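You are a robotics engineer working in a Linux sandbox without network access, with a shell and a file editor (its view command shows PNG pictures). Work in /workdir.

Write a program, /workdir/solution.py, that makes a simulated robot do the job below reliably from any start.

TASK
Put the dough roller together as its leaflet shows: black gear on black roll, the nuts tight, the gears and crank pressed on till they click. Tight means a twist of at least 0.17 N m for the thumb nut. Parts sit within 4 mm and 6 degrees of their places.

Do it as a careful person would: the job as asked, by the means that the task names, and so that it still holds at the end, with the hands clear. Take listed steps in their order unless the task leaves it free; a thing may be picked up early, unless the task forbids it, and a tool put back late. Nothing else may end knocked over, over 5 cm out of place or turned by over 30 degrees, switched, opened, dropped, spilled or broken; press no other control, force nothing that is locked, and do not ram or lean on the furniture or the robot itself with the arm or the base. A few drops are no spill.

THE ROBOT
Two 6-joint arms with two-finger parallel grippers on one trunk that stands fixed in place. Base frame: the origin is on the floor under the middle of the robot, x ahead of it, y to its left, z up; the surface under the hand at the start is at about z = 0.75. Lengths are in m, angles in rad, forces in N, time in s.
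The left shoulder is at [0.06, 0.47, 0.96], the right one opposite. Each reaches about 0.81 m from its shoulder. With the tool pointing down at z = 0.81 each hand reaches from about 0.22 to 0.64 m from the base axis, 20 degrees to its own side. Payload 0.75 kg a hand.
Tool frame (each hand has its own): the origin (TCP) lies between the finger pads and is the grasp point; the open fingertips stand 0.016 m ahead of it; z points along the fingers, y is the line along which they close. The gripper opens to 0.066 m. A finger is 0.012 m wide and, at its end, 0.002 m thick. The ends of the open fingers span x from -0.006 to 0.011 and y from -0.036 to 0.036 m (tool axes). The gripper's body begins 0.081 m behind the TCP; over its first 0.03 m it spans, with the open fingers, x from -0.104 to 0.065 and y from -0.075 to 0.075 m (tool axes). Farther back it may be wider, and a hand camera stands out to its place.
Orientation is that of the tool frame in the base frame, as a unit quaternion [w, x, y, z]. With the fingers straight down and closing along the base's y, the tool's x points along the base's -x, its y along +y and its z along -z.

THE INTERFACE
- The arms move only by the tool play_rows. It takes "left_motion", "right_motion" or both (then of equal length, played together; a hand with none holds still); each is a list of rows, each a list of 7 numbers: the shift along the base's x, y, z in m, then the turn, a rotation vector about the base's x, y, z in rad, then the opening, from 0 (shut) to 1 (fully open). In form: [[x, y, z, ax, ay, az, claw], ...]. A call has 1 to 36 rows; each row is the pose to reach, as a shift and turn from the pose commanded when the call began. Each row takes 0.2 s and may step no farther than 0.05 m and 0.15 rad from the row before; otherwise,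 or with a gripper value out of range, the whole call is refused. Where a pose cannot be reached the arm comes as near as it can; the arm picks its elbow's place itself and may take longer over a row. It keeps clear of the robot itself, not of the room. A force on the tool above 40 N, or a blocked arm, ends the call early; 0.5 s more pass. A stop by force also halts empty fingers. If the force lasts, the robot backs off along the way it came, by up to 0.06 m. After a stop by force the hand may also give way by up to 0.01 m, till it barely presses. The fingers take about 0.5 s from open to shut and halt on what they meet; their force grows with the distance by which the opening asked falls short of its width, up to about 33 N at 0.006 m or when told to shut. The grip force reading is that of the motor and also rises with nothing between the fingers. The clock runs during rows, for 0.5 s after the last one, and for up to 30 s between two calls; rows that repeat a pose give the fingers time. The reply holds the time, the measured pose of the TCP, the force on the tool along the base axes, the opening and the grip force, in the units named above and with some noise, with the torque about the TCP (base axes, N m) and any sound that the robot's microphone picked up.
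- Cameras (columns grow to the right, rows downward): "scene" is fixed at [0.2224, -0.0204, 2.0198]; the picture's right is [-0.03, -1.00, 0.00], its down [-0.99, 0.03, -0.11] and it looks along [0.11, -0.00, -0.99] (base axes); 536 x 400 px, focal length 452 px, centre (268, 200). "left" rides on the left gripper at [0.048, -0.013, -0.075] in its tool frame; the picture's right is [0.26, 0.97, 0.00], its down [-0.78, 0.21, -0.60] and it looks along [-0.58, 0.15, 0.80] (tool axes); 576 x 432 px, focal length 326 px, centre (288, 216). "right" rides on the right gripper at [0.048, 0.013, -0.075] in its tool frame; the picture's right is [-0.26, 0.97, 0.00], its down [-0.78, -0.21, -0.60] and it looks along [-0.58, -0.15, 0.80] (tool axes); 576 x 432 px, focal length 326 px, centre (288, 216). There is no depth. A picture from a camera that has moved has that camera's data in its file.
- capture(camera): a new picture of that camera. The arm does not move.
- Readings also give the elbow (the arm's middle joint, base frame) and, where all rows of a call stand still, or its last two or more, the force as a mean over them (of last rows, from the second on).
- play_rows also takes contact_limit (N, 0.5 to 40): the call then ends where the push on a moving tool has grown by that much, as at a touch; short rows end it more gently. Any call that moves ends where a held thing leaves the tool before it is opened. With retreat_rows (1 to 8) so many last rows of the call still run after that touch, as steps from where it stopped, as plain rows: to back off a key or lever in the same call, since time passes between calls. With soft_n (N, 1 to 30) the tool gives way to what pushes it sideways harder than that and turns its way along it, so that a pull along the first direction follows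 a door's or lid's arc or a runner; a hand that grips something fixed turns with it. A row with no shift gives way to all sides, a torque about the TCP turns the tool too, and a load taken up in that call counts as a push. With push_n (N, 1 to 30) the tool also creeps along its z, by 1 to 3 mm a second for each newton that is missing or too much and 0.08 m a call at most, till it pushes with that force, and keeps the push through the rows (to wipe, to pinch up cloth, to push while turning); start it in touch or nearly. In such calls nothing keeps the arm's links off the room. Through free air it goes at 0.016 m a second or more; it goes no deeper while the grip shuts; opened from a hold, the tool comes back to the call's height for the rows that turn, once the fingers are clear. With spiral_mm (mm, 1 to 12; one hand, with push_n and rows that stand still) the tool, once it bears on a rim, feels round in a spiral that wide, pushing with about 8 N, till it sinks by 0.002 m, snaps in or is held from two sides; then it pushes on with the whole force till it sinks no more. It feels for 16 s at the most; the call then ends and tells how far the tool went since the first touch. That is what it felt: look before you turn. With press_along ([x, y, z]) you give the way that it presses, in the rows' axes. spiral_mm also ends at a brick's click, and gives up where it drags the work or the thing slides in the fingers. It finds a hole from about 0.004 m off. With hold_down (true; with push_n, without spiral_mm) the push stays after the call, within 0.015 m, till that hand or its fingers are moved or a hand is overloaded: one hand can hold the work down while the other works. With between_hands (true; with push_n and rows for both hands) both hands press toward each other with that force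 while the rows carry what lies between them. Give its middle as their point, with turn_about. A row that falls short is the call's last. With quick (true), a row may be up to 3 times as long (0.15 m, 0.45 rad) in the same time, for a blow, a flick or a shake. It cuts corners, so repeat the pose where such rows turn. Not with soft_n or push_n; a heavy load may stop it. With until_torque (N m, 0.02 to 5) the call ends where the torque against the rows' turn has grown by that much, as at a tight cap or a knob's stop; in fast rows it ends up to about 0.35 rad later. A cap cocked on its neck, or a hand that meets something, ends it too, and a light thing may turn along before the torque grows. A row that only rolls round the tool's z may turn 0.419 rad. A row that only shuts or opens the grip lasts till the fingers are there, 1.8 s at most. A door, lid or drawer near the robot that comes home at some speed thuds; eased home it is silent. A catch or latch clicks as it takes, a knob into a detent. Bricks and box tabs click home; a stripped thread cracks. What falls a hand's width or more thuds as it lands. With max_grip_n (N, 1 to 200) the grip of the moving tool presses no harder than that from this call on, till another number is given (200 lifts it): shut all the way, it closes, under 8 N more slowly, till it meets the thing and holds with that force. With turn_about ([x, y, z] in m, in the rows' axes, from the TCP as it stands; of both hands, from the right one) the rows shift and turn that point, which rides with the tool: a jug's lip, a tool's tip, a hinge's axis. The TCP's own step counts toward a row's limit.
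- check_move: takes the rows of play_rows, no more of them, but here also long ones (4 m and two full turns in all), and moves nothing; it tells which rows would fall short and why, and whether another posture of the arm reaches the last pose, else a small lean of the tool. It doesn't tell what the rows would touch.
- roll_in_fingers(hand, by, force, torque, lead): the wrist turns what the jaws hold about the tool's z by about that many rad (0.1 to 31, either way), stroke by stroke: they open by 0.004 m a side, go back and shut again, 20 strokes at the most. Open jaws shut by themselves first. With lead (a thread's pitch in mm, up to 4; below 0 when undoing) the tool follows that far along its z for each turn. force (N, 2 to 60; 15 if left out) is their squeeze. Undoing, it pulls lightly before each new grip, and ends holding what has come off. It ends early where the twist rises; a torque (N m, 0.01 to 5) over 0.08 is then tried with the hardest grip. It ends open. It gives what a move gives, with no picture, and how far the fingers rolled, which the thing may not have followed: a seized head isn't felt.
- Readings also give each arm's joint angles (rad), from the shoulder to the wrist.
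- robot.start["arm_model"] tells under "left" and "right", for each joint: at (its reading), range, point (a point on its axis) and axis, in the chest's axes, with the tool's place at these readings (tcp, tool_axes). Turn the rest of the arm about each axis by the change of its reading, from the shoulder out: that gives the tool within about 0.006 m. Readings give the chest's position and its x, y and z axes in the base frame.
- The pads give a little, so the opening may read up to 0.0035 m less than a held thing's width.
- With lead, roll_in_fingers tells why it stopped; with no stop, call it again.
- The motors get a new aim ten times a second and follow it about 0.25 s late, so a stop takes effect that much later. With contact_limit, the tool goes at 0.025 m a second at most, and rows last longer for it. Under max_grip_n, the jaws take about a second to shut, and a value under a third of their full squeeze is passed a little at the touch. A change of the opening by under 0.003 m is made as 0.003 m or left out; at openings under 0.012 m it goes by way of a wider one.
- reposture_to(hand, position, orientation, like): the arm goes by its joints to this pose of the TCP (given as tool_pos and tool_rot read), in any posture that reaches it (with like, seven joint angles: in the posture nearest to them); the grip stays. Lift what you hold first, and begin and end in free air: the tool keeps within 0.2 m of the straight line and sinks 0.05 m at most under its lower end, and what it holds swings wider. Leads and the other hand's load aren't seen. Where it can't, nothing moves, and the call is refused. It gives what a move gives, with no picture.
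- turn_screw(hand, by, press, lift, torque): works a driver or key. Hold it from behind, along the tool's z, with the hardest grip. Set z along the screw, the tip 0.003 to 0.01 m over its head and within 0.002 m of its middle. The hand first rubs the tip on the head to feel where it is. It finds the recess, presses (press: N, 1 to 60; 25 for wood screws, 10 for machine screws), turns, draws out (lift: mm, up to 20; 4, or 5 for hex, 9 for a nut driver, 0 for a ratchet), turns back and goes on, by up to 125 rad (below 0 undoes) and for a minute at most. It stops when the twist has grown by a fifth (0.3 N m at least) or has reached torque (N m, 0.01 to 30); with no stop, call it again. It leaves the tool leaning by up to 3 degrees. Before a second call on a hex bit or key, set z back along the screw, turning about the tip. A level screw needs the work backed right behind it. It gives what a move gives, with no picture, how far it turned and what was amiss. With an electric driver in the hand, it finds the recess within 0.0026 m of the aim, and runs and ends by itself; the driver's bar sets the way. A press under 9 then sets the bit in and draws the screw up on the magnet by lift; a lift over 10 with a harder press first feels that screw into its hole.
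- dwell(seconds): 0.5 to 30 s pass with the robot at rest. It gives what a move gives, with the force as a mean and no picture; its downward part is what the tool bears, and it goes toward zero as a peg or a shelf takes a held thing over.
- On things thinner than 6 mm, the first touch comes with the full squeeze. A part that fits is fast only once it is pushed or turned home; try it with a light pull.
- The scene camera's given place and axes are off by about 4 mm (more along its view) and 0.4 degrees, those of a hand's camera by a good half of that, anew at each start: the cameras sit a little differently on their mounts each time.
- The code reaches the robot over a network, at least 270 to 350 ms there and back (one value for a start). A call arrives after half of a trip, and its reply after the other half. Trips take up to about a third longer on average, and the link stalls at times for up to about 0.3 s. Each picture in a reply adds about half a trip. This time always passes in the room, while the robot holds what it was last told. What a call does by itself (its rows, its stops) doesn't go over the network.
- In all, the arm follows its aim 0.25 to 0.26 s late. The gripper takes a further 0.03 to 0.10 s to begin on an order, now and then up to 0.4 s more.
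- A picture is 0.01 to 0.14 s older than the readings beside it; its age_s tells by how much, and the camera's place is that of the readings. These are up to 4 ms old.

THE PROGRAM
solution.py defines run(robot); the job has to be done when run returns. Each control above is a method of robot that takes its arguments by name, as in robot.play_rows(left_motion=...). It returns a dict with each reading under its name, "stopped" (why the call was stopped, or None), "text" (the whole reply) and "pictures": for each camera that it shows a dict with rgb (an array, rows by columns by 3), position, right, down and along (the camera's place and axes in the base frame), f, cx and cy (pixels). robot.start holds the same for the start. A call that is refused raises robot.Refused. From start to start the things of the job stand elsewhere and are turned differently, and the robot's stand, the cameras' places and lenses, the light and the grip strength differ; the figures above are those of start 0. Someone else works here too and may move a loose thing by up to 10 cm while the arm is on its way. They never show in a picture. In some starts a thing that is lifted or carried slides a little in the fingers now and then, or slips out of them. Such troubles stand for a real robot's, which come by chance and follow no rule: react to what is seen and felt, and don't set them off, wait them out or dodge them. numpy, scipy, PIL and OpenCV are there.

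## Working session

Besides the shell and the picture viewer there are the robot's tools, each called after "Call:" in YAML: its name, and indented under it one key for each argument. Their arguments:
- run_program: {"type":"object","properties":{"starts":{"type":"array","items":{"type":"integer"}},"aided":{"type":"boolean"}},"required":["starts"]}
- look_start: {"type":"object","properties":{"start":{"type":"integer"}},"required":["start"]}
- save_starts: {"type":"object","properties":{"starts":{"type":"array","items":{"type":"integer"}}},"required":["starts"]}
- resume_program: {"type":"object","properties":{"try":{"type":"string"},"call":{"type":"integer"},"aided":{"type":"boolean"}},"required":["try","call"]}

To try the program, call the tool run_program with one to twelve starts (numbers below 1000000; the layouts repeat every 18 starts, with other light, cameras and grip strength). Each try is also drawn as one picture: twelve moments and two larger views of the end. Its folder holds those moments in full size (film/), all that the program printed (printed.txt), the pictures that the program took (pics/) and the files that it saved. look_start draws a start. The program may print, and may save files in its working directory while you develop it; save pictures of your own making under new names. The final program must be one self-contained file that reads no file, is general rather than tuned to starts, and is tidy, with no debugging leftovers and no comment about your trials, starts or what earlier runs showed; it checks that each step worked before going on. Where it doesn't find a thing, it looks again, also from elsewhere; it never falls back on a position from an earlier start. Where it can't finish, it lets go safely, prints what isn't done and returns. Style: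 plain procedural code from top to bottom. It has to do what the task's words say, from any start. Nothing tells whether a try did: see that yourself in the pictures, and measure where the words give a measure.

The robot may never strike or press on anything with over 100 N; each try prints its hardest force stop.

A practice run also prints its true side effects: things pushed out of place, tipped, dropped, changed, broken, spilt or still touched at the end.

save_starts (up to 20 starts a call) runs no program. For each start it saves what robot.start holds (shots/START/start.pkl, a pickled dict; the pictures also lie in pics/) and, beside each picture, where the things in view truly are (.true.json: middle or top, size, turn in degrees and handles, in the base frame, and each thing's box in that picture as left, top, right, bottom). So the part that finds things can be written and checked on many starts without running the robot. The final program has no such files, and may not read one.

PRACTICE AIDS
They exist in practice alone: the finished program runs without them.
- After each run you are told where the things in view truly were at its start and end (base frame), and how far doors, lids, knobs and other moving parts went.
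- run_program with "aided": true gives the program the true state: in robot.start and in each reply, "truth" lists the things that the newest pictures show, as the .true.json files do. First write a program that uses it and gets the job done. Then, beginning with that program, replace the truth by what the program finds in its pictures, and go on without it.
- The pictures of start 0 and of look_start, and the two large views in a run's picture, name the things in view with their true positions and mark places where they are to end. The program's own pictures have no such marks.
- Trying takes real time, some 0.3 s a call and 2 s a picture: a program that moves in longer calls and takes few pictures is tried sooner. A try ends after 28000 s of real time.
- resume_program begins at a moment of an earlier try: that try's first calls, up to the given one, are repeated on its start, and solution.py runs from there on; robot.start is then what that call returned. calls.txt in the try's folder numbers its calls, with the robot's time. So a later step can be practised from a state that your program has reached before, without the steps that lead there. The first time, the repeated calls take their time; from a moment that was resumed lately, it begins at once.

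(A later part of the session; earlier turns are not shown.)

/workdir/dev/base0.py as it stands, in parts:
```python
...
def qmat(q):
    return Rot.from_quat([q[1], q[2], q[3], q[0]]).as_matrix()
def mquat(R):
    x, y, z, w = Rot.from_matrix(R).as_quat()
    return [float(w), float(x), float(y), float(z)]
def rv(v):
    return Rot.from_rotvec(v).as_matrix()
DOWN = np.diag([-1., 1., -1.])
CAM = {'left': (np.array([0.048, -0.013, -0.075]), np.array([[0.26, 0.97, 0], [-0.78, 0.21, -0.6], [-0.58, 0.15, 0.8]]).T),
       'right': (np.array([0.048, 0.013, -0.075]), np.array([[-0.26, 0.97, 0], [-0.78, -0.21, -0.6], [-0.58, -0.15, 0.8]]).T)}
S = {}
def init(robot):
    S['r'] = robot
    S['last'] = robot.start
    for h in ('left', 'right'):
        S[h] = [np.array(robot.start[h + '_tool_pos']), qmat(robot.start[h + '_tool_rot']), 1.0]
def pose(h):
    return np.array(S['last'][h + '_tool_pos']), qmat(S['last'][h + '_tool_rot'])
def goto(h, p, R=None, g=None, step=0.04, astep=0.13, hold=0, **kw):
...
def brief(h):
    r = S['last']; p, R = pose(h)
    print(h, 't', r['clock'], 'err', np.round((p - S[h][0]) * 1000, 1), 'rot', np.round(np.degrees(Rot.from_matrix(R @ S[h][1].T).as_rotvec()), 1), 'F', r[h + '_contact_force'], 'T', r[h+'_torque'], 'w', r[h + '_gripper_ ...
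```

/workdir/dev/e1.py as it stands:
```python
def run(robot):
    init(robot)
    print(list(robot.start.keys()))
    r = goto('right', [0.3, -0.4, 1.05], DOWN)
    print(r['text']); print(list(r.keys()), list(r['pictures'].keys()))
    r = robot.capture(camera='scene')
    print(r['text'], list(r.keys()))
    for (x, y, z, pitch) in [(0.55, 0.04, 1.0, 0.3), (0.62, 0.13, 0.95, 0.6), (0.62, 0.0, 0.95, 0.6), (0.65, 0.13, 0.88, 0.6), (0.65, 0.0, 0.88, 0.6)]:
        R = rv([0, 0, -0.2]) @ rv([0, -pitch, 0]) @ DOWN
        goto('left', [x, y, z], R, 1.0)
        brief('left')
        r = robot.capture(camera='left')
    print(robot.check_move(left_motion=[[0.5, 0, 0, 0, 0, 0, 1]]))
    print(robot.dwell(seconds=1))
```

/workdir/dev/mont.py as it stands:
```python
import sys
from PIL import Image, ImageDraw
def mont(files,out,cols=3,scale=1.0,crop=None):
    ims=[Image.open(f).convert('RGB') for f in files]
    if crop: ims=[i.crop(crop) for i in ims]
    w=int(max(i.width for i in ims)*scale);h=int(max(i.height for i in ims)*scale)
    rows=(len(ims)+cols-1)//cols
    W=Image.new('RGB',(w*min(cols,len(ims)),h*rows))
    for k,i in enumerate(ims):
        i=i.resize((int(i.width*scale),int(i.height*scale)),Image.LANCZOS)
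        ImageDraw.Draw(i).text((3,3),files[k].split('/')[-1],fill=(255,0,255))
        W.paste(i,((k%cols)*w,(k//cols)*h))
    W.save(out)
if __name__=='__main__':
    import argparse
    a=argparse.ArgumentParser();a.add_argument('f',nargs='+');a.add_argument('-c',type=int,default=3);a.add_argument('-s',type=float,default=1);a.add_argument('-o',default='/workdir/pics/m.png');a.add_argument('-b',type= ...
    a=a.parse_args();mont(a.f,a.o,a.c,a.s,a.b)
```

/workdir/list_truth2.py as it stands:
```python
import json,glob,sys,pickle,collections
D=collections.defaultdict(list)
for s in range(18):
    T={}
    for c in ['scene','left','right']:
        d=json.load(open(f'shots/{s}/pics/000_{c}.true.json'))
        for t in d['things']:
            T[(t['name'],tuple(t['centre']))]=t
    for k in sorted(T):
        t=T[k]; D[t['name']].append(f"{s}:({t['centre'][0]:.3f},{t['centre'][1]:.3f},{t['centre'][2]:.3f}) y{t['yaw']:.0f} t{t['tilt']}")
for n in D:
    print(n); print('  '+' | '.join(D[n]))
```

```bash
cd /workdir; cat >> dev/base0.py <<'E'

SIDE = {'left': -1.0, 'right': 1.0}
LO = np.array([-3.054, -1.815, 0.035, -3.054, -1.832, -3.054]); HI = np.array([3.054, 1.2217, 3.106, 3.054, 2.199, 3.054])
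def rz(a): return rv([0, 0, a])
def ry(a): return rv([0, a, 0])
def rx(a): return rv([a, 0, 0])
def shoulder(h): return np.array([0.06, -0.47 * SIDE[h], 0.96])
def fk(h, q):
    s = SIDE[h]
    R = rz(s * q[0]) @ ry(q[1]); p = shoulder(h) + R @ [0.0595, 0, 0.3]
    R = R @ ry(q[2]); p = p + R @ [0, 0, 0.3]
    R = R @ rz(s * q[3]) @ ry(q[4]) @ rz(s * q[5])
    return p + R @ [0, 0, 0.1998], R
def ik(h, p, R, flip=False):
    s = SIDE[h]
    w = np.array(p) - R[:, 2] * 0.1998 - shoulder(h)
    a, b = np.hypot(0.0595, 0.3), 0.3
    d = np.linalg.norm(w)
    if d >= a + b: return None
    yaw = np.arctan2(w[1], w[0]); off = np.arctan2(0.0595, 0.3)
    bend = np.arccos((d * d - a * a - b * b) / (2 * a * b))
    q2 = np.arctan2(np.hypot(w[0], w[1]), w[2]) - np.arctan2(b * np.sin(bend), a + b * np.cos(bend)) - off
    q3 = bend + off
    M = (rz(yaw) @ ry(q2 + q3)).T @ R
    k = -1 if flip else 1
    q5 = k * np.arccos(np.clip(M[2, 2], -1, 1)); q4 = np.arctan2(k * M[1, 2], k * M[0, 2]); q6 = np.arctan2(k * M[2, 1], -k * M[2, 0])
    q = np.array([s * yaw, q2, q3, s * q4, q5, s * q6])
    return q if np.all(q > LO) and np.all(q < HI) else None
def joints(h):
    q = S['last'][h + '_joint angles']; return np.array(q[:2] + q[3:])
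def repost(h, p, R, q=None):
    q = ik(h, p, R) if q is None else q
    r = S['r'].reposture_to(hand=h, position=[float(x) for x in p], orientation=mquat(R), like=[float(x) for x in (*q[:2], 0, *q[2:])])
    S[h][0] = np.array(p, float); S[h][1] = R; S['last'] = r
    return r
def ortho(M):
    u, _, vt = np.linalg.svd(M); return u @ vt
def cam_of(h, p, R):
    return p + R @ CAM[h][0], R @ ortho(CAM[h][1])
E
cat > dev/k1.py <<'E'
exec(open('dev/base0.py').read())
import cv2
from scipy.optimize import least_squares
np.set_printoptions(precision=4,suppress=True)
def ray(c,u,v):
    return np.array(c['along'])+np.array(c['right'])*(u-c['cx'])/c['f']+np.array(c['down'])*(v-c['cy'])/c['f']
def tri(obs):
    A=np.zeros((3,3));b=np.zeros(3)
    for c,u,v in obs:
        d=ray(c,u,v);d/=np.linalg.norm(d);M=np.eye(3)-np.outer(d,d);A+=M;b+=M@np.array(c['position'])
    return np.linalg.solve(A,b)
st=pickle.load(open('shots/9/start.pkl','rb'));c=st['pictures']['scene']
q=st['left_joint angles'];print(fk('left',q[:2]+q[3:]),st['left_tool_pos'],ik('left',np.array(st['left_tool_pos']),qmat(st['left_tool_rot'])),q)
pts=np.array([(131,166),(262,104),(235,13),(79,82)],float)
def model(x):
    R=rz(x[2])@ry(-x[3]);o=np.array([x[0],x[1],0.75])
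    return np.array([o+R@[a*x[5],b*x[4]/2,0] for a,b in ((0,1),(0,-1),(1,-1),(1,1))])
def proj(c,P):
    d=P-np.array(c['position']);z=d@np.array(c['along'])
    return np.stack([d@np.array(c['right'])/z*c['f']+c['cx'],d@np.array(c['down'])/z*c['f']+c['cy']],-1)
r=least_squares(lambda x:(proj(c,model(x))-pts).ravel(),[0.8,-0.1,0,0.7,0.42,0.3]);print(r.x,r.fun,model(r.x))
E
python3 dev/k1.py
```

```text
(array([0.353 , 0.0255, 1.0121]), array([[-1.    ,  0.0021, -0.0096],
       [ 0.0019,  0.9999,  0.0145],
       [ 0.0096,  0.0145, -0.9998]])) [0.3532, 0.0257, 1.0126] [ 0.9879  0.7227  0.6238 -0.0011  1.8112  0.9856] [0.988, 0.724, 0.0, 0.623, 0.0, 1.812, 0.986]
[ 0.7957 -0.0926 -0.0102  1.0942  0.4235  0.3101] [-0.6979  0.2688 -0.2842  0.2197  0.0957 -0.5225  0.7363  0.0941] [[ 0.7978  0.1191  0.75  ]
 [ 0.7935 -0.3044  0.75  ]
 [ 0.9358 -0.3058  1.0255]
 [ 0.9401  0.1177  1.0255]]
```

```bash
cd /workdir; cat > dev/k2.py <<'E'
exec(open('dev/base0.py').read())
from scipy.optimize import least_squares
np.set_printoptions(precision=3,suppress=True)
o=np.array([0.744,0.012,0.75]);R=rz(-0.015)@ry(-1.094)
n=R[:,2]
out=[]
rng=np.random.default_rng(0)
for (a,b) in [(0.68,0.76),(0.68,0.38),(0.68,0),(0.42,0.76),(0.42,0.38),(0.42,0),(0.15,0.5),(0.68,-0.38),(0.68,-0.76),(0.42,-0.38),(0.42,-0.76),(0.15,-0.5),(0.42,-0.01)]:
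    T=o+R@[a*0.31,b*0.212,0]
    h='left' if b>=0 else 'right'
    def f(q):
        p,Rt=fk(h,q);c,Rc=cam_of(h,p,Rt);d=Rc.T@(T-c)
        uv=d[:2]/max(d[2],0.01)*326+[288,216]
        pts=[p+Rt@v for v in ([0,0.036,0.016],[0,-0.036,0.016],[-0.104,0.075,-0.08],[-0.104,-0.075,-0.08],[0.065,0.075,-0.08],[0.065,-0.075,-0.08])]
        clear=[max(0,0.04-(x-o)@n)*300 for x in pts]+[max(0,0.82-x[2])*300 for x in pts]
        view=(c-T)/np.linalg.norm(c-T)
        return np.r_[(uv-[275 if h=='left' else 300,265])/20,(np.linalg.norm(d)-0.12)*50,clear,(view-n)*3,max(0,0.35-q[2])*30,max(0,0.4-abs(q[4]))*5]
    best=None
    for k in range(20):
        q0=np.array([0.4,0.9,0.5,rng.uniform(-2,2),rng.uniform(0.4,1),rng.uniform(-2.5,2.5)])
        r=least_squares(f,q0,bounds=(np.r_[LO[:4]+0.1,0.2,LO[5]+0.1],HI-0.06))
        if best is None or r.cost<best.cost-1e-3:best=r
    p,Rt=fk(h,best.x);c,Rc=cam_of(h,p,Rt)
    print(h,best.x,p,np.linalg.norm(c-T),best.cost)
    out.append((h,[round(float(x),3) for x in best.x]))
open('dev/e1.py','w').write('POSES='+repr(out)+'''
def run(robot):
    init(robot)
    repost('right', [0.3, -0.45, 1.05], DOWN)
    prev='left'
    for h,q in POSES:
        if h!=prev: repost(prev,[0.3,0.45,1.05],DOWN)
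        prev=h
        p,R=fk(h,q)
        try:
            repost(h,p-R[:,2]*0.1+[0,0,0.05],R) if ik(h,p-R[:,2]*0.1+[0,0,0.05],R) is not None else None
            repost(h,p,R,q)
        except robot.Refused as e: print(e); continue
        brief(h)
        robot.capture(camera=h)
        repost(h,p-R[:,2]*0.1+[0,0,0.05],R) if ik(h,p-R[:,2]*0.1+[0,0,0.05],R) is not None else None
''')
E
python3 dev/k2.py; cat dev/base0.py dev/e1.py > solution.py
```

```text
left [ 0.347  1.162  0.604  2.366  0.339 -0.204] [0.784 0.158 0.977] 0.158632469473856 2.017512460358881
left [ 0.443  1.162  0.576  2.264  0.327 -0.187] [0.751 0.088 0.984] 0.1901092963685295 6.644078759544664
left [ 0.529  1.162  0.558  2.196  0.329 -0.179] [0.714 0.027 0.99 ] 0.22705117882351944 15.580179894580704
left [0.322 1.162 0.663 1.438 0.421 0.282] [0.758 0.152 0.893] 0.14444821888596934 0.7953737833745058
left [ 0.45   1.162  0.701  1.857  0.329 -0.119] [0.729 0.078 0.901] 0.17268973005319269 3.7464430012412238
left [ 0.547  1.162  0.686  2.011  0.327 -0.178] [0.694 0.016 0.918] 0.21035264284875238 11.045080865060724
left [0.445 1.162 0.582 0.614 0.582 1.107] [0.704 0.093 0.856] 0.18121608192654115 5.606633818180835
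right [ 0.468  1.162  0.571  2.221  0.324 -0.192] [ 0.741 -0.069  0.984] 0.19743717801262803 8.144550204677271
right [ 0.374  1.162  0.598  2.311  0.332 -0.212] [ 0.775 -0.137  0.976] 0.16197121753115165 2.3872561946033284
right [ 0.48   1.162  0.701  1.935  0.324 -0.162] [ 0.719 -0.059  0.906] 0.18074199029505644 4.986512031813632
right [0.37  1.162 0.677 1.515 0.348 0.193] [ 0.752 -0.129  0.892] 0.14561505074119044 0.9032192476303657
right [0.481 1.162 0.595 0.624 0.532 1.07 ] [ 0.695 -0.071  0.857] 0.18489256730516299 6.112390868200501
right [ 0.568  1.162  0.679  1.999  0.327 -0.183] [ 0.684 -0.002  0.92 ] 0.22072249522510096 13.785798288078752
```

Call:
run_program:
  starts: [0]

```text
start 0: the program ran to its end; ended at 87 s after 54 calls; force stops 0; side effects: none; picture: runs/004_start0/film.png
truly, at the start (base frame, m): roller frame middle [0.452, 0.04, 0.807], turned -89.0 degrees; flour catcher middle [0.514, -0.195, 0.767], turned 61.0 degrees; finger guard middle [0.631, 0.026, 0.752], turned 146.0 degrees; feed chute middle [0.594, 0.238, 0.778], turned 112.0 degrees; bearing block middle [0.306, 0.051, 0.763], turned 67.0 degrees; clamp bar middle [0.325, -0.482, 0.768], turned 82.0 degrees; bearing block middle [0.375, -0.245, 0.771], turned -90.0 degrees; clamp bar middle [0.375, -0.35, 0.768], turned -90.0 degrees; drive roll middle [0.327, 0.353, 0.779], turned 175.0 degrees; idler roll middle [0.39, 0.361, 0.779], turned 175.0 degrees; gear cover middle [0.592, -0.579, 0.766], turned -127.0 degrees; thumb nut middle [0.664, -0.347, 0.758], turned -6.0 degrees; thumb nut middle [0.303, -0.224, 0.766], turned -46.0 degrees; thumb nut middle [0.307, -0.123, 0.758], turned 148.0 degrees; thumb nut middle [0.587, -0.4, 0.766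], turned 174.0 degrees; white roll gear middle [0.445, -0.41, 0.775], turned -180.0 degrees
truly, at the end (base frame, m): roller frame middle [0.452, 0.04, 0.807], turned -89.0 degrees; flour catcher middle [0.514, -0.195, 0.767], turned 61.0 degrees; finger guard middle [0.631, 0.026, 0.752], turned 146.0 degrees; feed chute middle [0.594, 0.238, 0.778], turned 112.0 degrees; bearing block middle [0.306, 0.051, 0.763], turned 67.0 degrees; bearing block middle [0.375, -0.245, 0.771], turned -90.0 degrees; clamp bar middle [0.375, -0.35, 0.768], turned -90.0 degrees; drive roll middle [0.327, 0.353, 0.779], turned 175.0 degrees; idler roll middle [0.39, 0.361, 0.779], turned 175.0 degrees; gear cover middle [0.592, -0.579, 0.766], turned -127.0 degrees; thumb nut middle [0.664, -0.347, 0.758], turned -6.0 degrees; thumb nut middle [0.303, -0.224, 0.766], turned -46.0 degrees; thumb nut middle [0.307, -0.123, 0.758], turned 148.0 degrees; thumb nut middle [0.587, -0.4, 0.766], turned 174.0 degrees; white roll gear middle [0.445, -0.41, 0.775], turned -180.0 degrees; black roll gear middle [0.445, -0.47, 0.775], turned -180.0 degrees
left t 7.7 err [  0.2   2.5 -14.2] rot [ 0.5  1.3 -0.1] F [-5.7, 3.4, 1.3] T [-0.04, -0.06, -0.09] w 0.066 gf 0.1 None
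left t 13.4 err [  0.3   2.3 -14.1] rot [0.7 1.1 0. ] F [-4.3, 3.5, 2.3] T [-0.01, -0.04, -0.05] w 0.066 gf 0.1 None
left t 19.0 err [  0.5   1.9 -14.3] rot [ 0.6  0.9 -0. ] F [-3.8, 3.7, 3.1] T [-0.02, -0.03, -0.08] w 0.066 gf 0.1 None
left t 25.2 err [ -2.    2.5 -13.1] rot [ 0.5  1.5 -0.2] F [-4.5, 1.5, 2.7] T [-0.01, 0.07, -0.11] w 0.066 gf 0.1 None
left t 31.0 err [ -1.5   2.9 -13.3] rot [0.5 1.1 0.1] F [-3.9, 2.5, 3.5] T [-0.06, -0.02, -0.07] w 0.066 gf 0.0 None
left t 36.6 err [ -1.    2.9 -13.7] rot [0.6 1.3 0. ] F [-4.2, 2.6, 2.6] T [-0.05, 0.0, -0.04] w 0.066 gf 0.1 None
left t 43.5 err [ -1.7   3.7 -13. ] rot [ 0.6  1.2 -0. ] F [-7.6, 4.1, 1.8] T [-0.03, -0.1, 0.08] w 0.066 gf 0.0 None
right t 53.9 err [  0.2  -2.1 -14.5] rot [-0.5  1.6  0.1] F [-4.0, -3.9, 1.1] T [0.07, -0.01, 0.05] w 0.066 gf 0.1 None
right t 59.5 err [ -0.7  -1.4 -14.7] rot [-0.3  1.5 -0.1] F [-5.8, -3.2, 1.9] T [0.08, -0.08, 0.06] w 0.066 gf 0.0 None
right t 65.2 err [ -1.7  -2.9 -14.1] rot [-0.5  1.3 -0. ] F [-3.1, -2.7, 3.0] T [0.04, -0.02, 0.06] w 0.066 gf 0.1 None
right t 70.9 err [ -2.9  -1.6 -14. ] rot [-0.8  1.1  0.1] F [-4.4, -2.0, 2.4] T [0.02, 0.05, 0.09] w 0.066 gf 0.1 None
right t 77.4 err [ -2.4  -3.5 -12.9] rot [-0.8  1.2 -0.1] F [-7.0, -3.8, 1.1] T [0.05, -0.06, -0.05] w 0.066 gf 0.0 None
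right t 84.4 err [ -0.8  -2.7 -13.4] rot [-0.8  1.4  0.1] F [-4.2, -3.0, 2.4] T [0.05, 0.0, 0.1] w 0.066 gf 0.0 None
```

```bash
cd /workdir; cat > dev/leaf.py <<'E'
import glob,json,cv2,numpy as np
from scipy.spatial.transform import Rotation as Rot
def rv(v): return Rot.from_rotvec(v).as_matrix()
o=np.array([0.744,0.012,0.75]);R=rv([0,0,-0.015])@rv([0,-1.094,0])
fs=sorted(glob.glob('runs/004_start0/pics/*.png'));fs=[f for f in fs if '000_' not in f]
P=[(0.68,0.76),(0.68,0.38),(0.68,0),(0.42,0.76),(0.42,0.38),(0.42,0),(0.15,0.5),(0.68,-0.38),(0.68,-0.76),(0.42,-0.38),(0.42,-0.76),(0.15,-0.5),(0.42,-0.01)]
ims=[]
for f,(a,b) in zip(fs,P):
    c=json.load(open(f[:-4]+'.json'));im=cv2.imread(f)
    N=560;g=(np.arange(N)-N/2)*0.14/N
    X=o+(a*0.31-g[:,None,None])*R[:,0]+(b*0.212-g[None,:,None])*R[:,1]
    d=X-c['position'];z=d@c['along']
    u=d@c['right']/z*c['f']+c['cx'];v=d@c['down']/z*c['f']+c['cy']
    ims.append(cv2.remap(im,u.astype('f4'),v.astype('f4'),cv2.INTER_LANCZOS4))
cv2.imwrite('pics/l1.png',np.vstack([np.hstack([ims[0],ims[1],ims[2]]),np.hstack([ims[7],ims[8],ims[3]])]))
cv2.imwrite('pics/l2.png',np.vstack([np.hstack([ims[4],ims[5],ims[9]]),np.hstack([ims[10],ims[6],ims[11]])]))
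E
python3 dev/leaf.py
```

```text
(no output)
```

View /workdir/pics/l1.png

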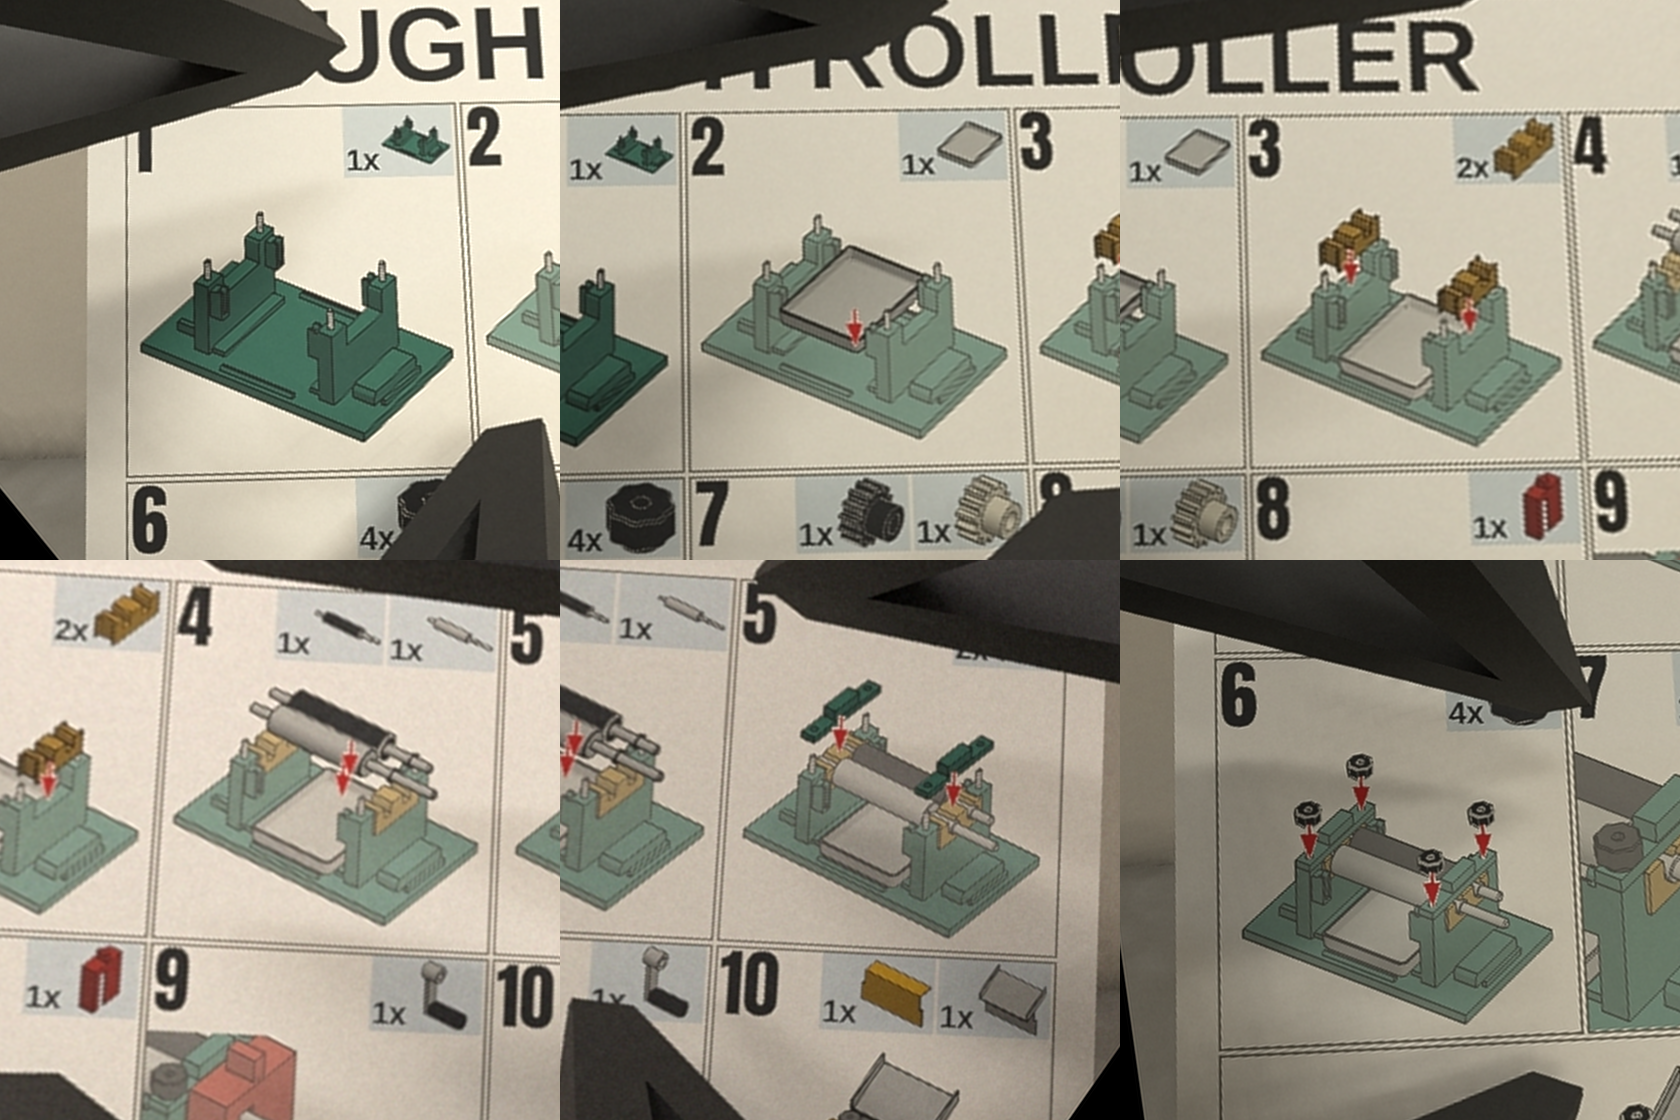

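View /workdir/pics/l2.png

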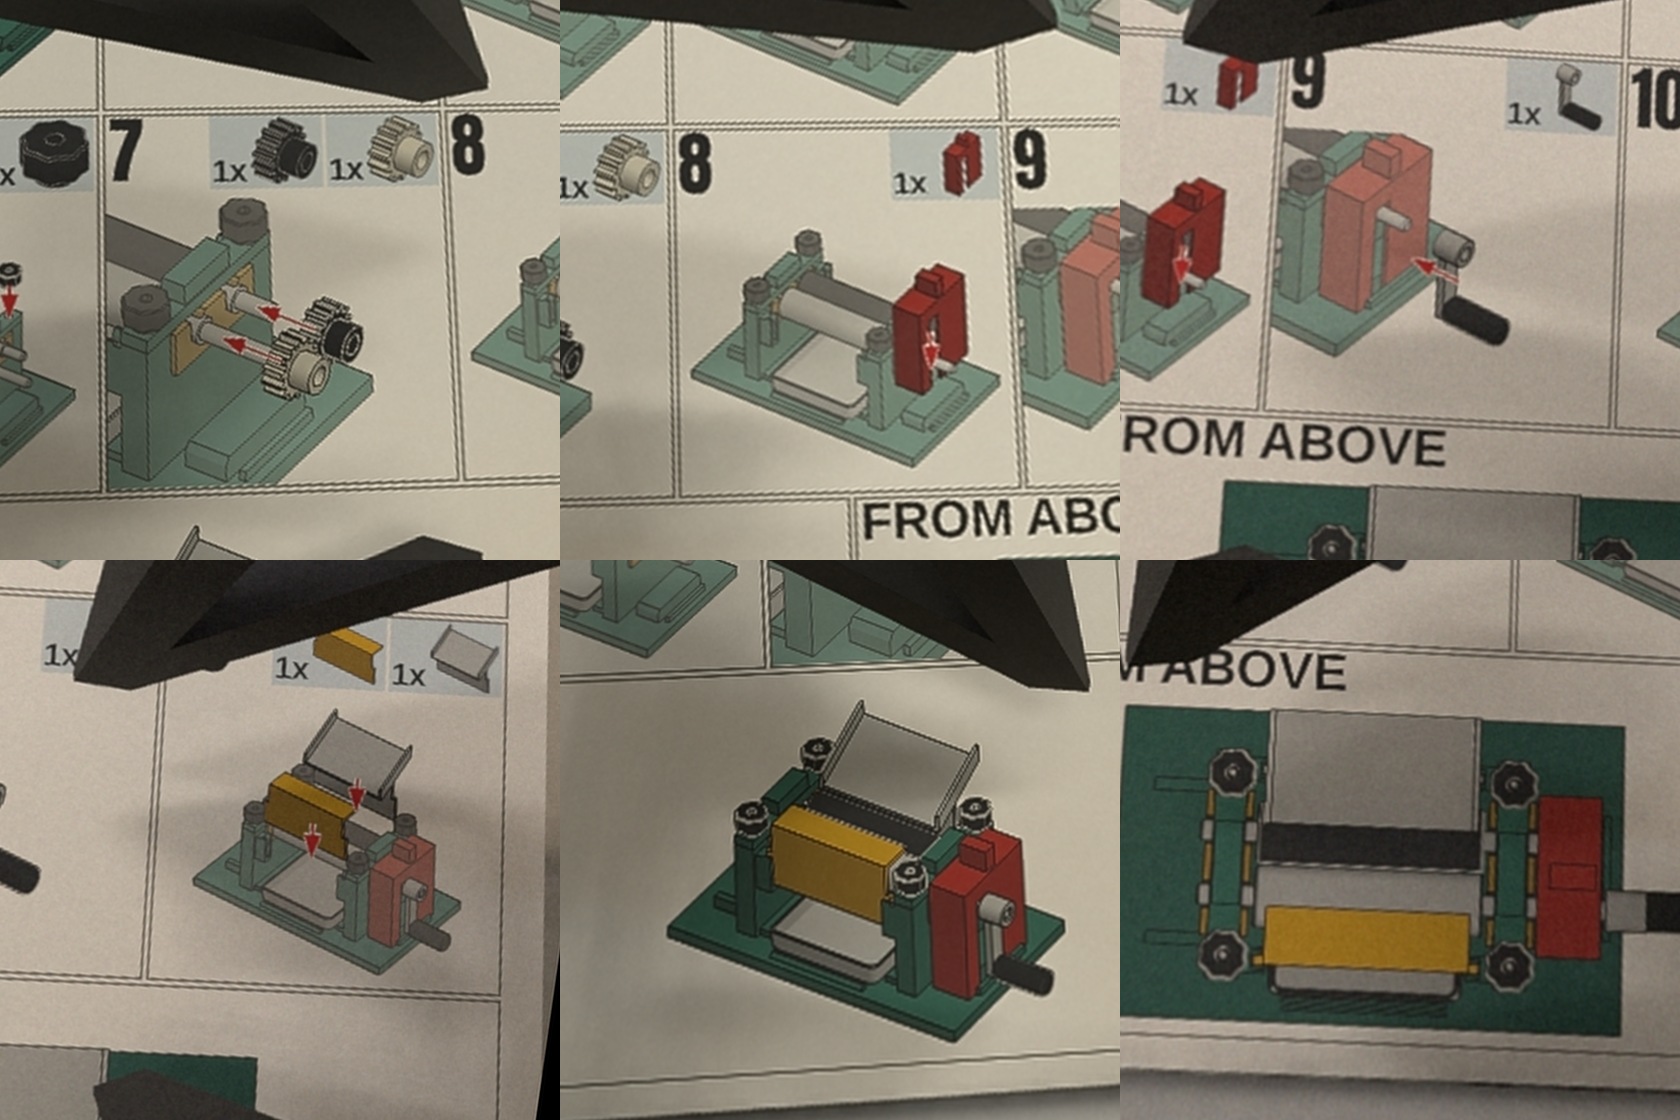

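```bash
cd /workdir
python3 -c "import torch" ; python3 -c "import numba"; python3 -c "import sklearn"; python3 -c "import matplotlib"; which gcc g++ cc; free -g; pip list 2>/dev/null | head -40
cat >> dev/base0.py <<'E'

LOG = []
def snap(h, tag=''):
    r = S['r'].capture(camera=h)
    d = {k: v for k, v in S['last'].items() if k not in ('pictures', 'text', 'arm_model')}
    pic = r['pictures'][h]
    LOG.append(dict(cam=h, tag=tag, pic=pic, read=d, truth=r.get('truth'), cmd=[np.copy(x) for x in S[h]] if h in S else None))
    return pic
def dump():
    pickle.dump(LOG, open('log.pkl', 'wb'))
HULL = np.array([[0, 0.04, 0.016], [0, -0.04, 0.016]] + [[x, y, z] for x in (-0.104, 0.065) for y in (-0.075, 0.075) for z in (-0.08, -0.16)])
def look_pose(h, T, dist, az, el, zmin, uv=None, q0=None):
    uv = uv or ((275, 215) if h == 'left' else (301, 215))
    d = -np.array([np.cos(el) * np.cos(az), np.cos(el) * np.sin(az), np.sin(el)])
    c = np.array(T) - d * dist
    r = ortho(CAM[h][1]) @ np.array([(uv[0] - 288) / 326.3, (uv[1] - 216) / 326.3, 1]); r /= np.linalg.norm(r)
    R0 = Rot.align_vectors([d], [r])[0].as_matrix()
    q0 = joints(h) if q0 is None else q0
    best = None
    for a in np.arange(0, 6.28, 0.1):
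        R = rv(d * a) @ R0; p = c - R @ CAM[h][0]
        if (p + HULL @ R.T)[:, 2].min() < zmin: continue
        q = ik(h, p, R)
        if q is None or q[1] > 1.17 or q[2] < 0.3 or q[4] > 2.1: continue
        cost = np.sum((q - q0) ** 2 * [1, 1, 1, 1, 1, 0.1]) + 3 * (R[2, 2] + 1)
        if best is None or cost < best[0]: best = (cost, p, R, q)
    return best
E
cat > dev/e1.py <<'E'
def survey(robot, h, name, T, views, zmin):
    for dist, az, el in views:
        b = look_pose(h, T, dist, np.radians(az), np.radians(el), zmin)
        if b is None:
            print('none', name, dist, az, el); continue
        try:
            p, R = pose(h)
            if p[2] < 0.93:
                up = p + [0, 0, 0.93 - p[2]]
                if ik(h, up, R) is not None: repost(h, up, R)
            repost(h, b[1], b[2], b[3])
        except robot.Refused as e:
            print('refused', name, e); continue
        robot.dwell(seconds=0.5)
        S['last'] = robot.dwell(seconds=0.5)
        snap(h, name)
def run(robot):
    init(robot)
    repost('right', [0.25, -0.5, 1.1], DOWN)
    repost('left', [0.25, 0.5, 1.1], DOWN)
    snap('scene')
    F = np.array([0.452, 0.04, 0.80])
    ring = lambda d, el, n=8, o=0: [(d, a + o, el) for a in np.arange(n) * 360 / n]
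    for h, s in (('left', 1), ('right', -1)):
        survey(robot, h, 'frame', F, [(0.25, 180, 89)] + ring(0.25, 55) + ring(0.25, 30), 0.89)
        survey(robot, h, 'cheek', F + [0, s * 0.06, 0.03], [(0.16, 180, 89)] + ring(0.16, 55) + ring(0.17, 30), 0.885)
        repost(h, [0.25, s * 0.5, 1.1], DOWN)
    dump()
E
cat dev/base0.py dev/e1.py > solution.py
```

```text
               total        used        free      shared  buff/cache   available
Mem:               3           0           3           0           0           3
Swap:              0           0           0Traceback (most recent call last):
  File "<string>", line 1, in <module>
    import torch
ModuleNotFoundError: No module named 'torch'
Traceback (most recent call last):
  File "<string>", line 1, in <module>
    import numba
ModuleNotFoundError: No module named 'numba'
Traceback (most recent call last):
  File "<string>", line 1, in <module>
    import sklearn
ModuleNotFoundError: No module named 'sklearn'
Traceback (most recent call last):
  File "<string>", line 1, in <module>
    import matplotlib
ModuleNotFoundError: No module named 'matplotlib'
which: no gcc in (/usr/local/sbin:/usr/local/bin:/usr/sbin:/usr/bin:/sbin:/bin)
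which: no g++ in (/usr/local/sbin:/usr/local/bin:/usr/sbin:/usr/bin:/sbin:/bin)
which: no cc in (/usr/local/sbin:/usr/local/bin:/usr/sbin:/usr/bin:/sbin:/bin)
```

Call:
run_program:
  starts: [0]
  aided: true

```text
start 0: the program ran to its end; ended at 84 s after 60 calls; force stops 0; side effects: none; picture: runs/005_start0/film.png
truly, at the start (base frame, m): roller frame middle [0.452, 0.04, 0.807], turned -89.0 degrees; flour catcher middle [0.514, -0.195, 0.767], turned 61.0 degrees; finger guard middle [0.631, 0.026, 0.752], turned 146.0 degrees; feed chute middle [0.594, 0.238, 0.778], turned 112.0 degrees; bearing block middle [0.306, 0.051, 0.763], turned 67.0 degrees; clamp bar middle [0.325, -0.482, 0.768], turned 82.0 degrees; bearing block middle [0.375, -0.245, 0.771], turned -90.0 degrees; clamp bar middle [0.375, -0.35, 0.768], turned -90.0 degrees; drive roll middle [0.327, 0.353, 0.779], turned 175.0 degrees; idler roll middle [0.39, 0.361, 0.779], turned 175.0 degrees; gear cover middle [0.592, -0.579, 0.766], turned -127.0 degrees; thumb nut middle [0.664, -0.347, 0.758], turned -6.0 degrees; thumb nut middle [0.303, -0.224, 0.766], turned -46.0 degrees; thumb nut middle [0.307, -0.123, 0.758], turned 148.0 degrees; thumb nut middle [0.587, -0.4, 0.766], turned 174.0 degrees; white roll gear middle [0.445, -0.41, 0.775], turned -180.0 degrees
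truly, at the end (base frame, m): roller frame middle [0.452, 0.04, 0.807], turned -89.0 degrees; flour catcher middle [0.514, -0.195, 0.767], turned 61.0 degrees; finger guard middle [0.631, 0.026, 0.752], turned 146.0 degrees; feed chute middle [0.594, 0.238, 0.778], turned 112.0 degrees; bearing block middle [0.306, 0.051, 0.763], turned 67.0 degrees; clamp bar middle [0.325, -0.482, 0.768], turned 82.0 degrees; bearing block middle [0.375, -0.245, 0.771], turned -90.0 degrees; clamp bar middle [0.375, -0.35, 0.768], turned -90.0 degrees; drive roll middle [0.327, 0.353, 0.779], turned 175.0 degrees; idler roll middle [0.39, 0.361, 0.779], turned 175.0 degrees; gear cover middle [0.592, -0.579, 0.766], turned -127.0 degrees; thumb nut middle [0.664, -0.347, 0.758], turned -6.0 degrees; thumb nut middle [0.303, -0.224, 0.766], turned -46.0 degrees; thumb nut middle [0.307, -0.123, 0.758], turned 148.0 degrees; thumb nut middle [0.587, -0.4, 0.766], turned 174.0 degrees; white roll gear middle [0.445, -0.41, 0.775], turned -180.0 degrees
none frame 0.25 0.0 55
none frame 0.25 270.0 55
none frame 0.25 315.0 55
none frame 0.25 0.0 30
none frame 0.25 45.0 30
none frame 0.25 90.0 30
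none frame 0.25 135.0 30
none frame 0.25 180.0 30
none frame 0.25 225.0 30
none frame 0.25 270.0 30
none frame 0.25 315.0 30
none cheek 0.16 180 89
none cheek 0.16 0.0 55
none cheek 0.16 45.0 55
none cheek 0.16 90.0 55
none cheek 0.16 135.0 55
none cheek 0.16 180.0 55
none cheek 0.16 225.0 55
none cheek 0.16 270.0 55
none cheek 0.16 315.0 55
none cheek 0.17 0.0 30
none cheek 0.17 45.0 30
none cheek 0.17 90.0 30
none cheek 0.17 135.0 30
none cheek 0.17 180.0 30
none cheek 0.17 225.0 30
none cheek 0.17 270.0 30
none cheek 0.17 315.0 30
none frame 0.25 0.0 55
none frame 0.25 45.0 55
none frame 0.25 90.0 55
none frame 0.25 0.0 30
none frame 0.25 45.0 30
none frame 0.25 90.0 30
none frame 0.25 135.0 30
none frame 0.25 180.0 30
none frame 0.25 225.0 30
none frame 0.25 270.0 30
none frame 0.25 315.0 30
none cheek 0.16 180 89
none cheek 0.16 0.0 55
none cheek 0.16 45.0 55
none cheek 0.16 90.0 55
none cheek 0.16 135.0 55
none cheek 0.16 180.0 55
none cheek 0.16 225.0 55
none cheek 0.16 270.0 55
none cheek 0.16 315.0 55
none cheek 0.17 0.0 30
none cheek 0.17 45.0 30
none cheek 0.17 90.0 30
none cheek 0.17 135.0 30
none cheek 0.17 180.0 30
none cheek 0.17 225.0 30
none cheek 0.17 270.0 30
none cheek 0.17 315.0 30
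```

```bash
cd /workdir; python3 dev/mont.py runs/005_start0/pics/0[0-9][1-9]_[lr]*.png runs/005_start0/pics/0[1-9]0_[lr]*.png -c 4 -s 0.75
```

```text
(no output)
```

View /workdir/pics/m.png

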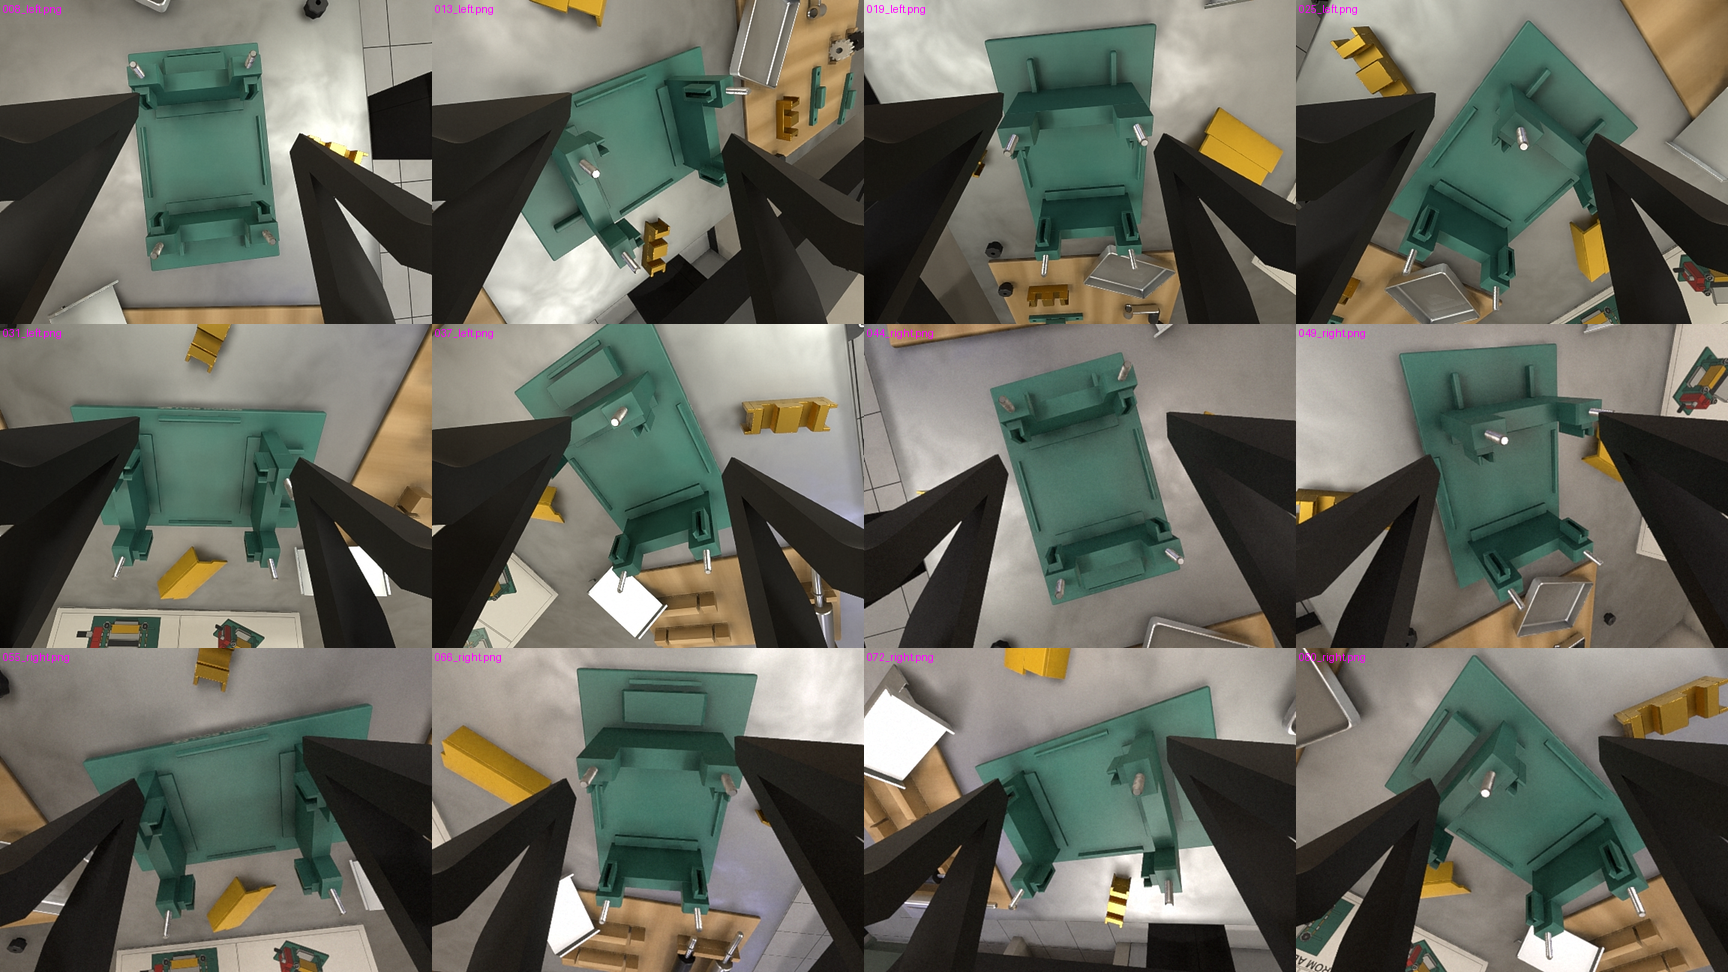

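```bash
cd /workdir; python3 - <<'E'
s=open('dev/base0.py').read()
s=s.replace("HULL = np.array([[0, 0.04, 0.016], [0, -0.04, 0.016]] + [[x, y, z] for x in (-0.104, 0.065) for y in (-0.075, 0.075) for z in (-0.08, -0.16)])",
"""HULL = np.array([[x * (0.005 + (0.016 - z) * 0.25), y * (0.036 + (0.016 - z) * 0.1), z] for x in (-1, 1) for y in (-1, 1) for z in np.linspace(0.016, -0.08, 9)] + [[x, y, z] for x in np.linspace(-0.104, 0.065, 9) for y in np.linspace(-0.075, 0.075, 8) for z in (-0.08, -0.11, -0.16)])
OBST = []
def clearance(p, R):
    P = p + HULL @ R.T
    c = P[:, 2].min() - 0.76
    for o, yaw, half in OBST:
        d = np.abs((P - o) @ rz(yaw)) - half
        c = min(c, np.linalg.norm(np.maximum(d, 0), axis=1).min())
    return c""")
s=s.replace("if (p + HULL @ R.T)[:, 2].min() < zmin: continue","if clearance(p, R) < zmin: continue")
open('dev/base0.py','w').write(s)
E
cat > dev/sv.py <<'E'
def obstacles(truth):
    OBST.clear()
    for t in truth:
        c = np.array(t['centre']); yaw = np.radians(t['yaw'])
        if t['name'] == 'roller frame':
            for a in (-0.065, 0.065):
                OBST.append((c + rz(yaw) @ [a, 0, 0], yaw, np.array([0.018, 0.058, 0.057])))
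        elif t['tilt'] == 0: OBST.append((c, yaw, np.array(t['size']) / 2))
        else:
            r = max(t['size']) / 2
            OBST.append((c, yaw, np.array([r, r, t['foot_top_z'][1] - c[2]])))
def rise(h):
    p, R = pose(h)
    for up in ([0, 0, 1], -R[:, 2] + [0, 0, 1], -R[:, 2]):
        up = np.array(up, float); up /= np.linalg.norm(up)
        if ik(h, p + up * 0.09, R) is not None:
            return p + up * 0.09
def survey(robot, h, name, T, views, zmin=0.022):
    for dist, az, el in views:
        for d in (dist, dist + 0.02, dist + 0.04):
            b = look_pose(h, T, d, np.radians(az), np.radians(el), zmin)
            if b is not None: break
        if b is None: continue
        try:
            R = b[2]
            for up in ([0, 0, 1], -R[:, 2] + [0, 0, 1], -R[:, 2], None):
                if up is None: break
                up = np.array(up, float); up *= 0.11 / np.linalg.norm(up)
                if ik(h, b[1] + up, R) is not None: break
            if up is None: continue
            repost(h, b[1] + up, R)
            goto(h, b[1] + [0, 0, 0.008], R, step=0.025, hold=3)
        except robot.Refused as e:
            print('refused', name, e); continue
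        snap(h, name)
        goto(h, b[1] + up, R)
ring = lambda d, el, n=8, o=0: [(d, a + o, el) for a in np.arange(n) * 360 / n]
E
cat > dev/e1.py <<'E'
def run(robot):
    init(robot)
    obstacles(robot.start['truth'])
    repost('right', [0.25, -0.5, 1.1], DOWN)
    repost('left', [0.25, 0.5, 1.1], DOWN)
    snap('scene')
    F = np.array([0.452, 0.04, 0.80])
    std = lambda d: [(d, 180, 89)] + ring(d, 55, 6) + ring(d, 28, 6, 30)
    for h, s in (('left', 1), ('right', -1)):
        survey(robot, h, 'cheek', F + [0, s * 0.06, 0.03], [(0.14, 180, 89)] + ring(0.15, 55) + ring(0.15, 25))
        if h == 'left':
            survey(robot, h, 'rolls', [0.36, 0.355, 0.78], [(0.25, 180, 89)] + ring(0.22, 50, 4))
            survey(robot, h, 'rollend', [0.35, 0.275, 0.78], std(0.12))
            survey(robot, h, 'chute', [0.594, 0.238, 0.778], std(0.16))
            survey(robot, h, 'block', [0.306, 0.051, 0.763], std(0.12))
        else:
            survey(robot, h, 'gears', [0.445, -0.44, 0.775], std(0.12))
            survey(robot, h, 'crank', [0.56, -0.335, 0.775], std(0.12))
            survey(robot, h, 'bar', [0.375, -0.35, 0.768], std(0.13))
            survey(robot, h, 'tray', [0.514, -0.195, 0.767], std(0.17))
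            survey(robot, h, 'cover', [0.592, -0.579, 0.766], std(0.16))
        repost(h, [0.25, s * 0.5, 1.1], DOWN)
    dump()
E
cat dev/base0.py dev/sv.py dev/e1.py > solution.py
```

```text
(no output)
```

Call:
run_program:
  starts: [0]
  aided: true

```text
start 0: the program ran to its end; ended at 660 s after 377 calls; force stops 1, the hardest at 40 N; side effects: none; picture: runs/006_start0/film.png
truly, at the start (base frame, m): roller frame middle [0.452, 0.04, 0.807], turned -89.0 degrees; flour catcher middle [0.514, -0.195, 0.767], turned 61.0 degrees; finger guard middle [0.631, 0.026, 0.752], turned 146.0 degrees; feed chute middle [0.594, 0.238, 0.778], turned 112.0 degrees; bearing block middle [0.306, 0.051, 0.763], turned 67.0 degrees; clamp bar middle [0.325, -0.482, 0.768], turned 82.0 degrees; bearing block middle [0.375, -0.245, 0.771], turned -90.0 degrees; clamp bar middle [0.375, -0.35, 0.768], turned -90.0 degrees; drive roll middle [0.327, 0.353, 0.779], turned 175.0 degrees; idler roll middle [0.39, 0.361, 0.779], turned 175.0 degrees; gear cover middle [0.592, -0.579, 0.766], turned -127.0 degrees; thumb nut middle [0.664, -0.347, 0.758], turned -6.0 degrees; thumb nut middle [0.303, -0.224, 0.766], turned -46.0 degrees; thumb nut middle [0.307, -0.123, 0.758], turned 148.0 degrees; thumb nut middle [0.587, -0.4, 0.766], turned 174.0 degrees; white roll gear middle [0.445, -0.41, 0.775], turned -180.0 degrees
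truly, at the end (base frame, m): roller frame middle [0.452, 0.04, 0.807], turned -89.0 degrees; flour catcher middle [0.514, -0.195, 0.767], turned 61.0 degrees; finger guard middle [0.631, 0.026, 0.752], turned 146.0 degrees; feed chute middle [0.594, 0.238, 0.778], turned 112.0 degrees; bearing block middle [0.306, 0.051, 0.763], turned 67.0 degrees; clamp bar middle [0.325, -0.482, 0.768], turned 82.0 degrees; bearing block middle [0.375, -0.245, 0.771], turned -90.0 degrees; clamp bar middle [0.375, -0.35, 0.768], turned -90.0 degrees; drive roll middle [0.327, 0.353, 0.779], turned 175.0 degrees; idler roll middle [0.39, 0.361, 0.779], turned 175.0 degrees; gear cover middle [0.592, -0.579, 0.766], turned -127.0 degrees; thumb nut middle [0.664, -0.347, 0.758], turned -6.0 degrees; thumb nut middle [0.303, -0.224, 0.766], turned -46.0 degrees; thumb nut middle [0.307, -0.123, 0.758], turned 148.0 degrees; thumb nut middle [0.587, -0.4, 0.766], turned 174.0 degrees; white roll gear middle [0.445, -0.41, 0.775], turned -180.0 degrees
```

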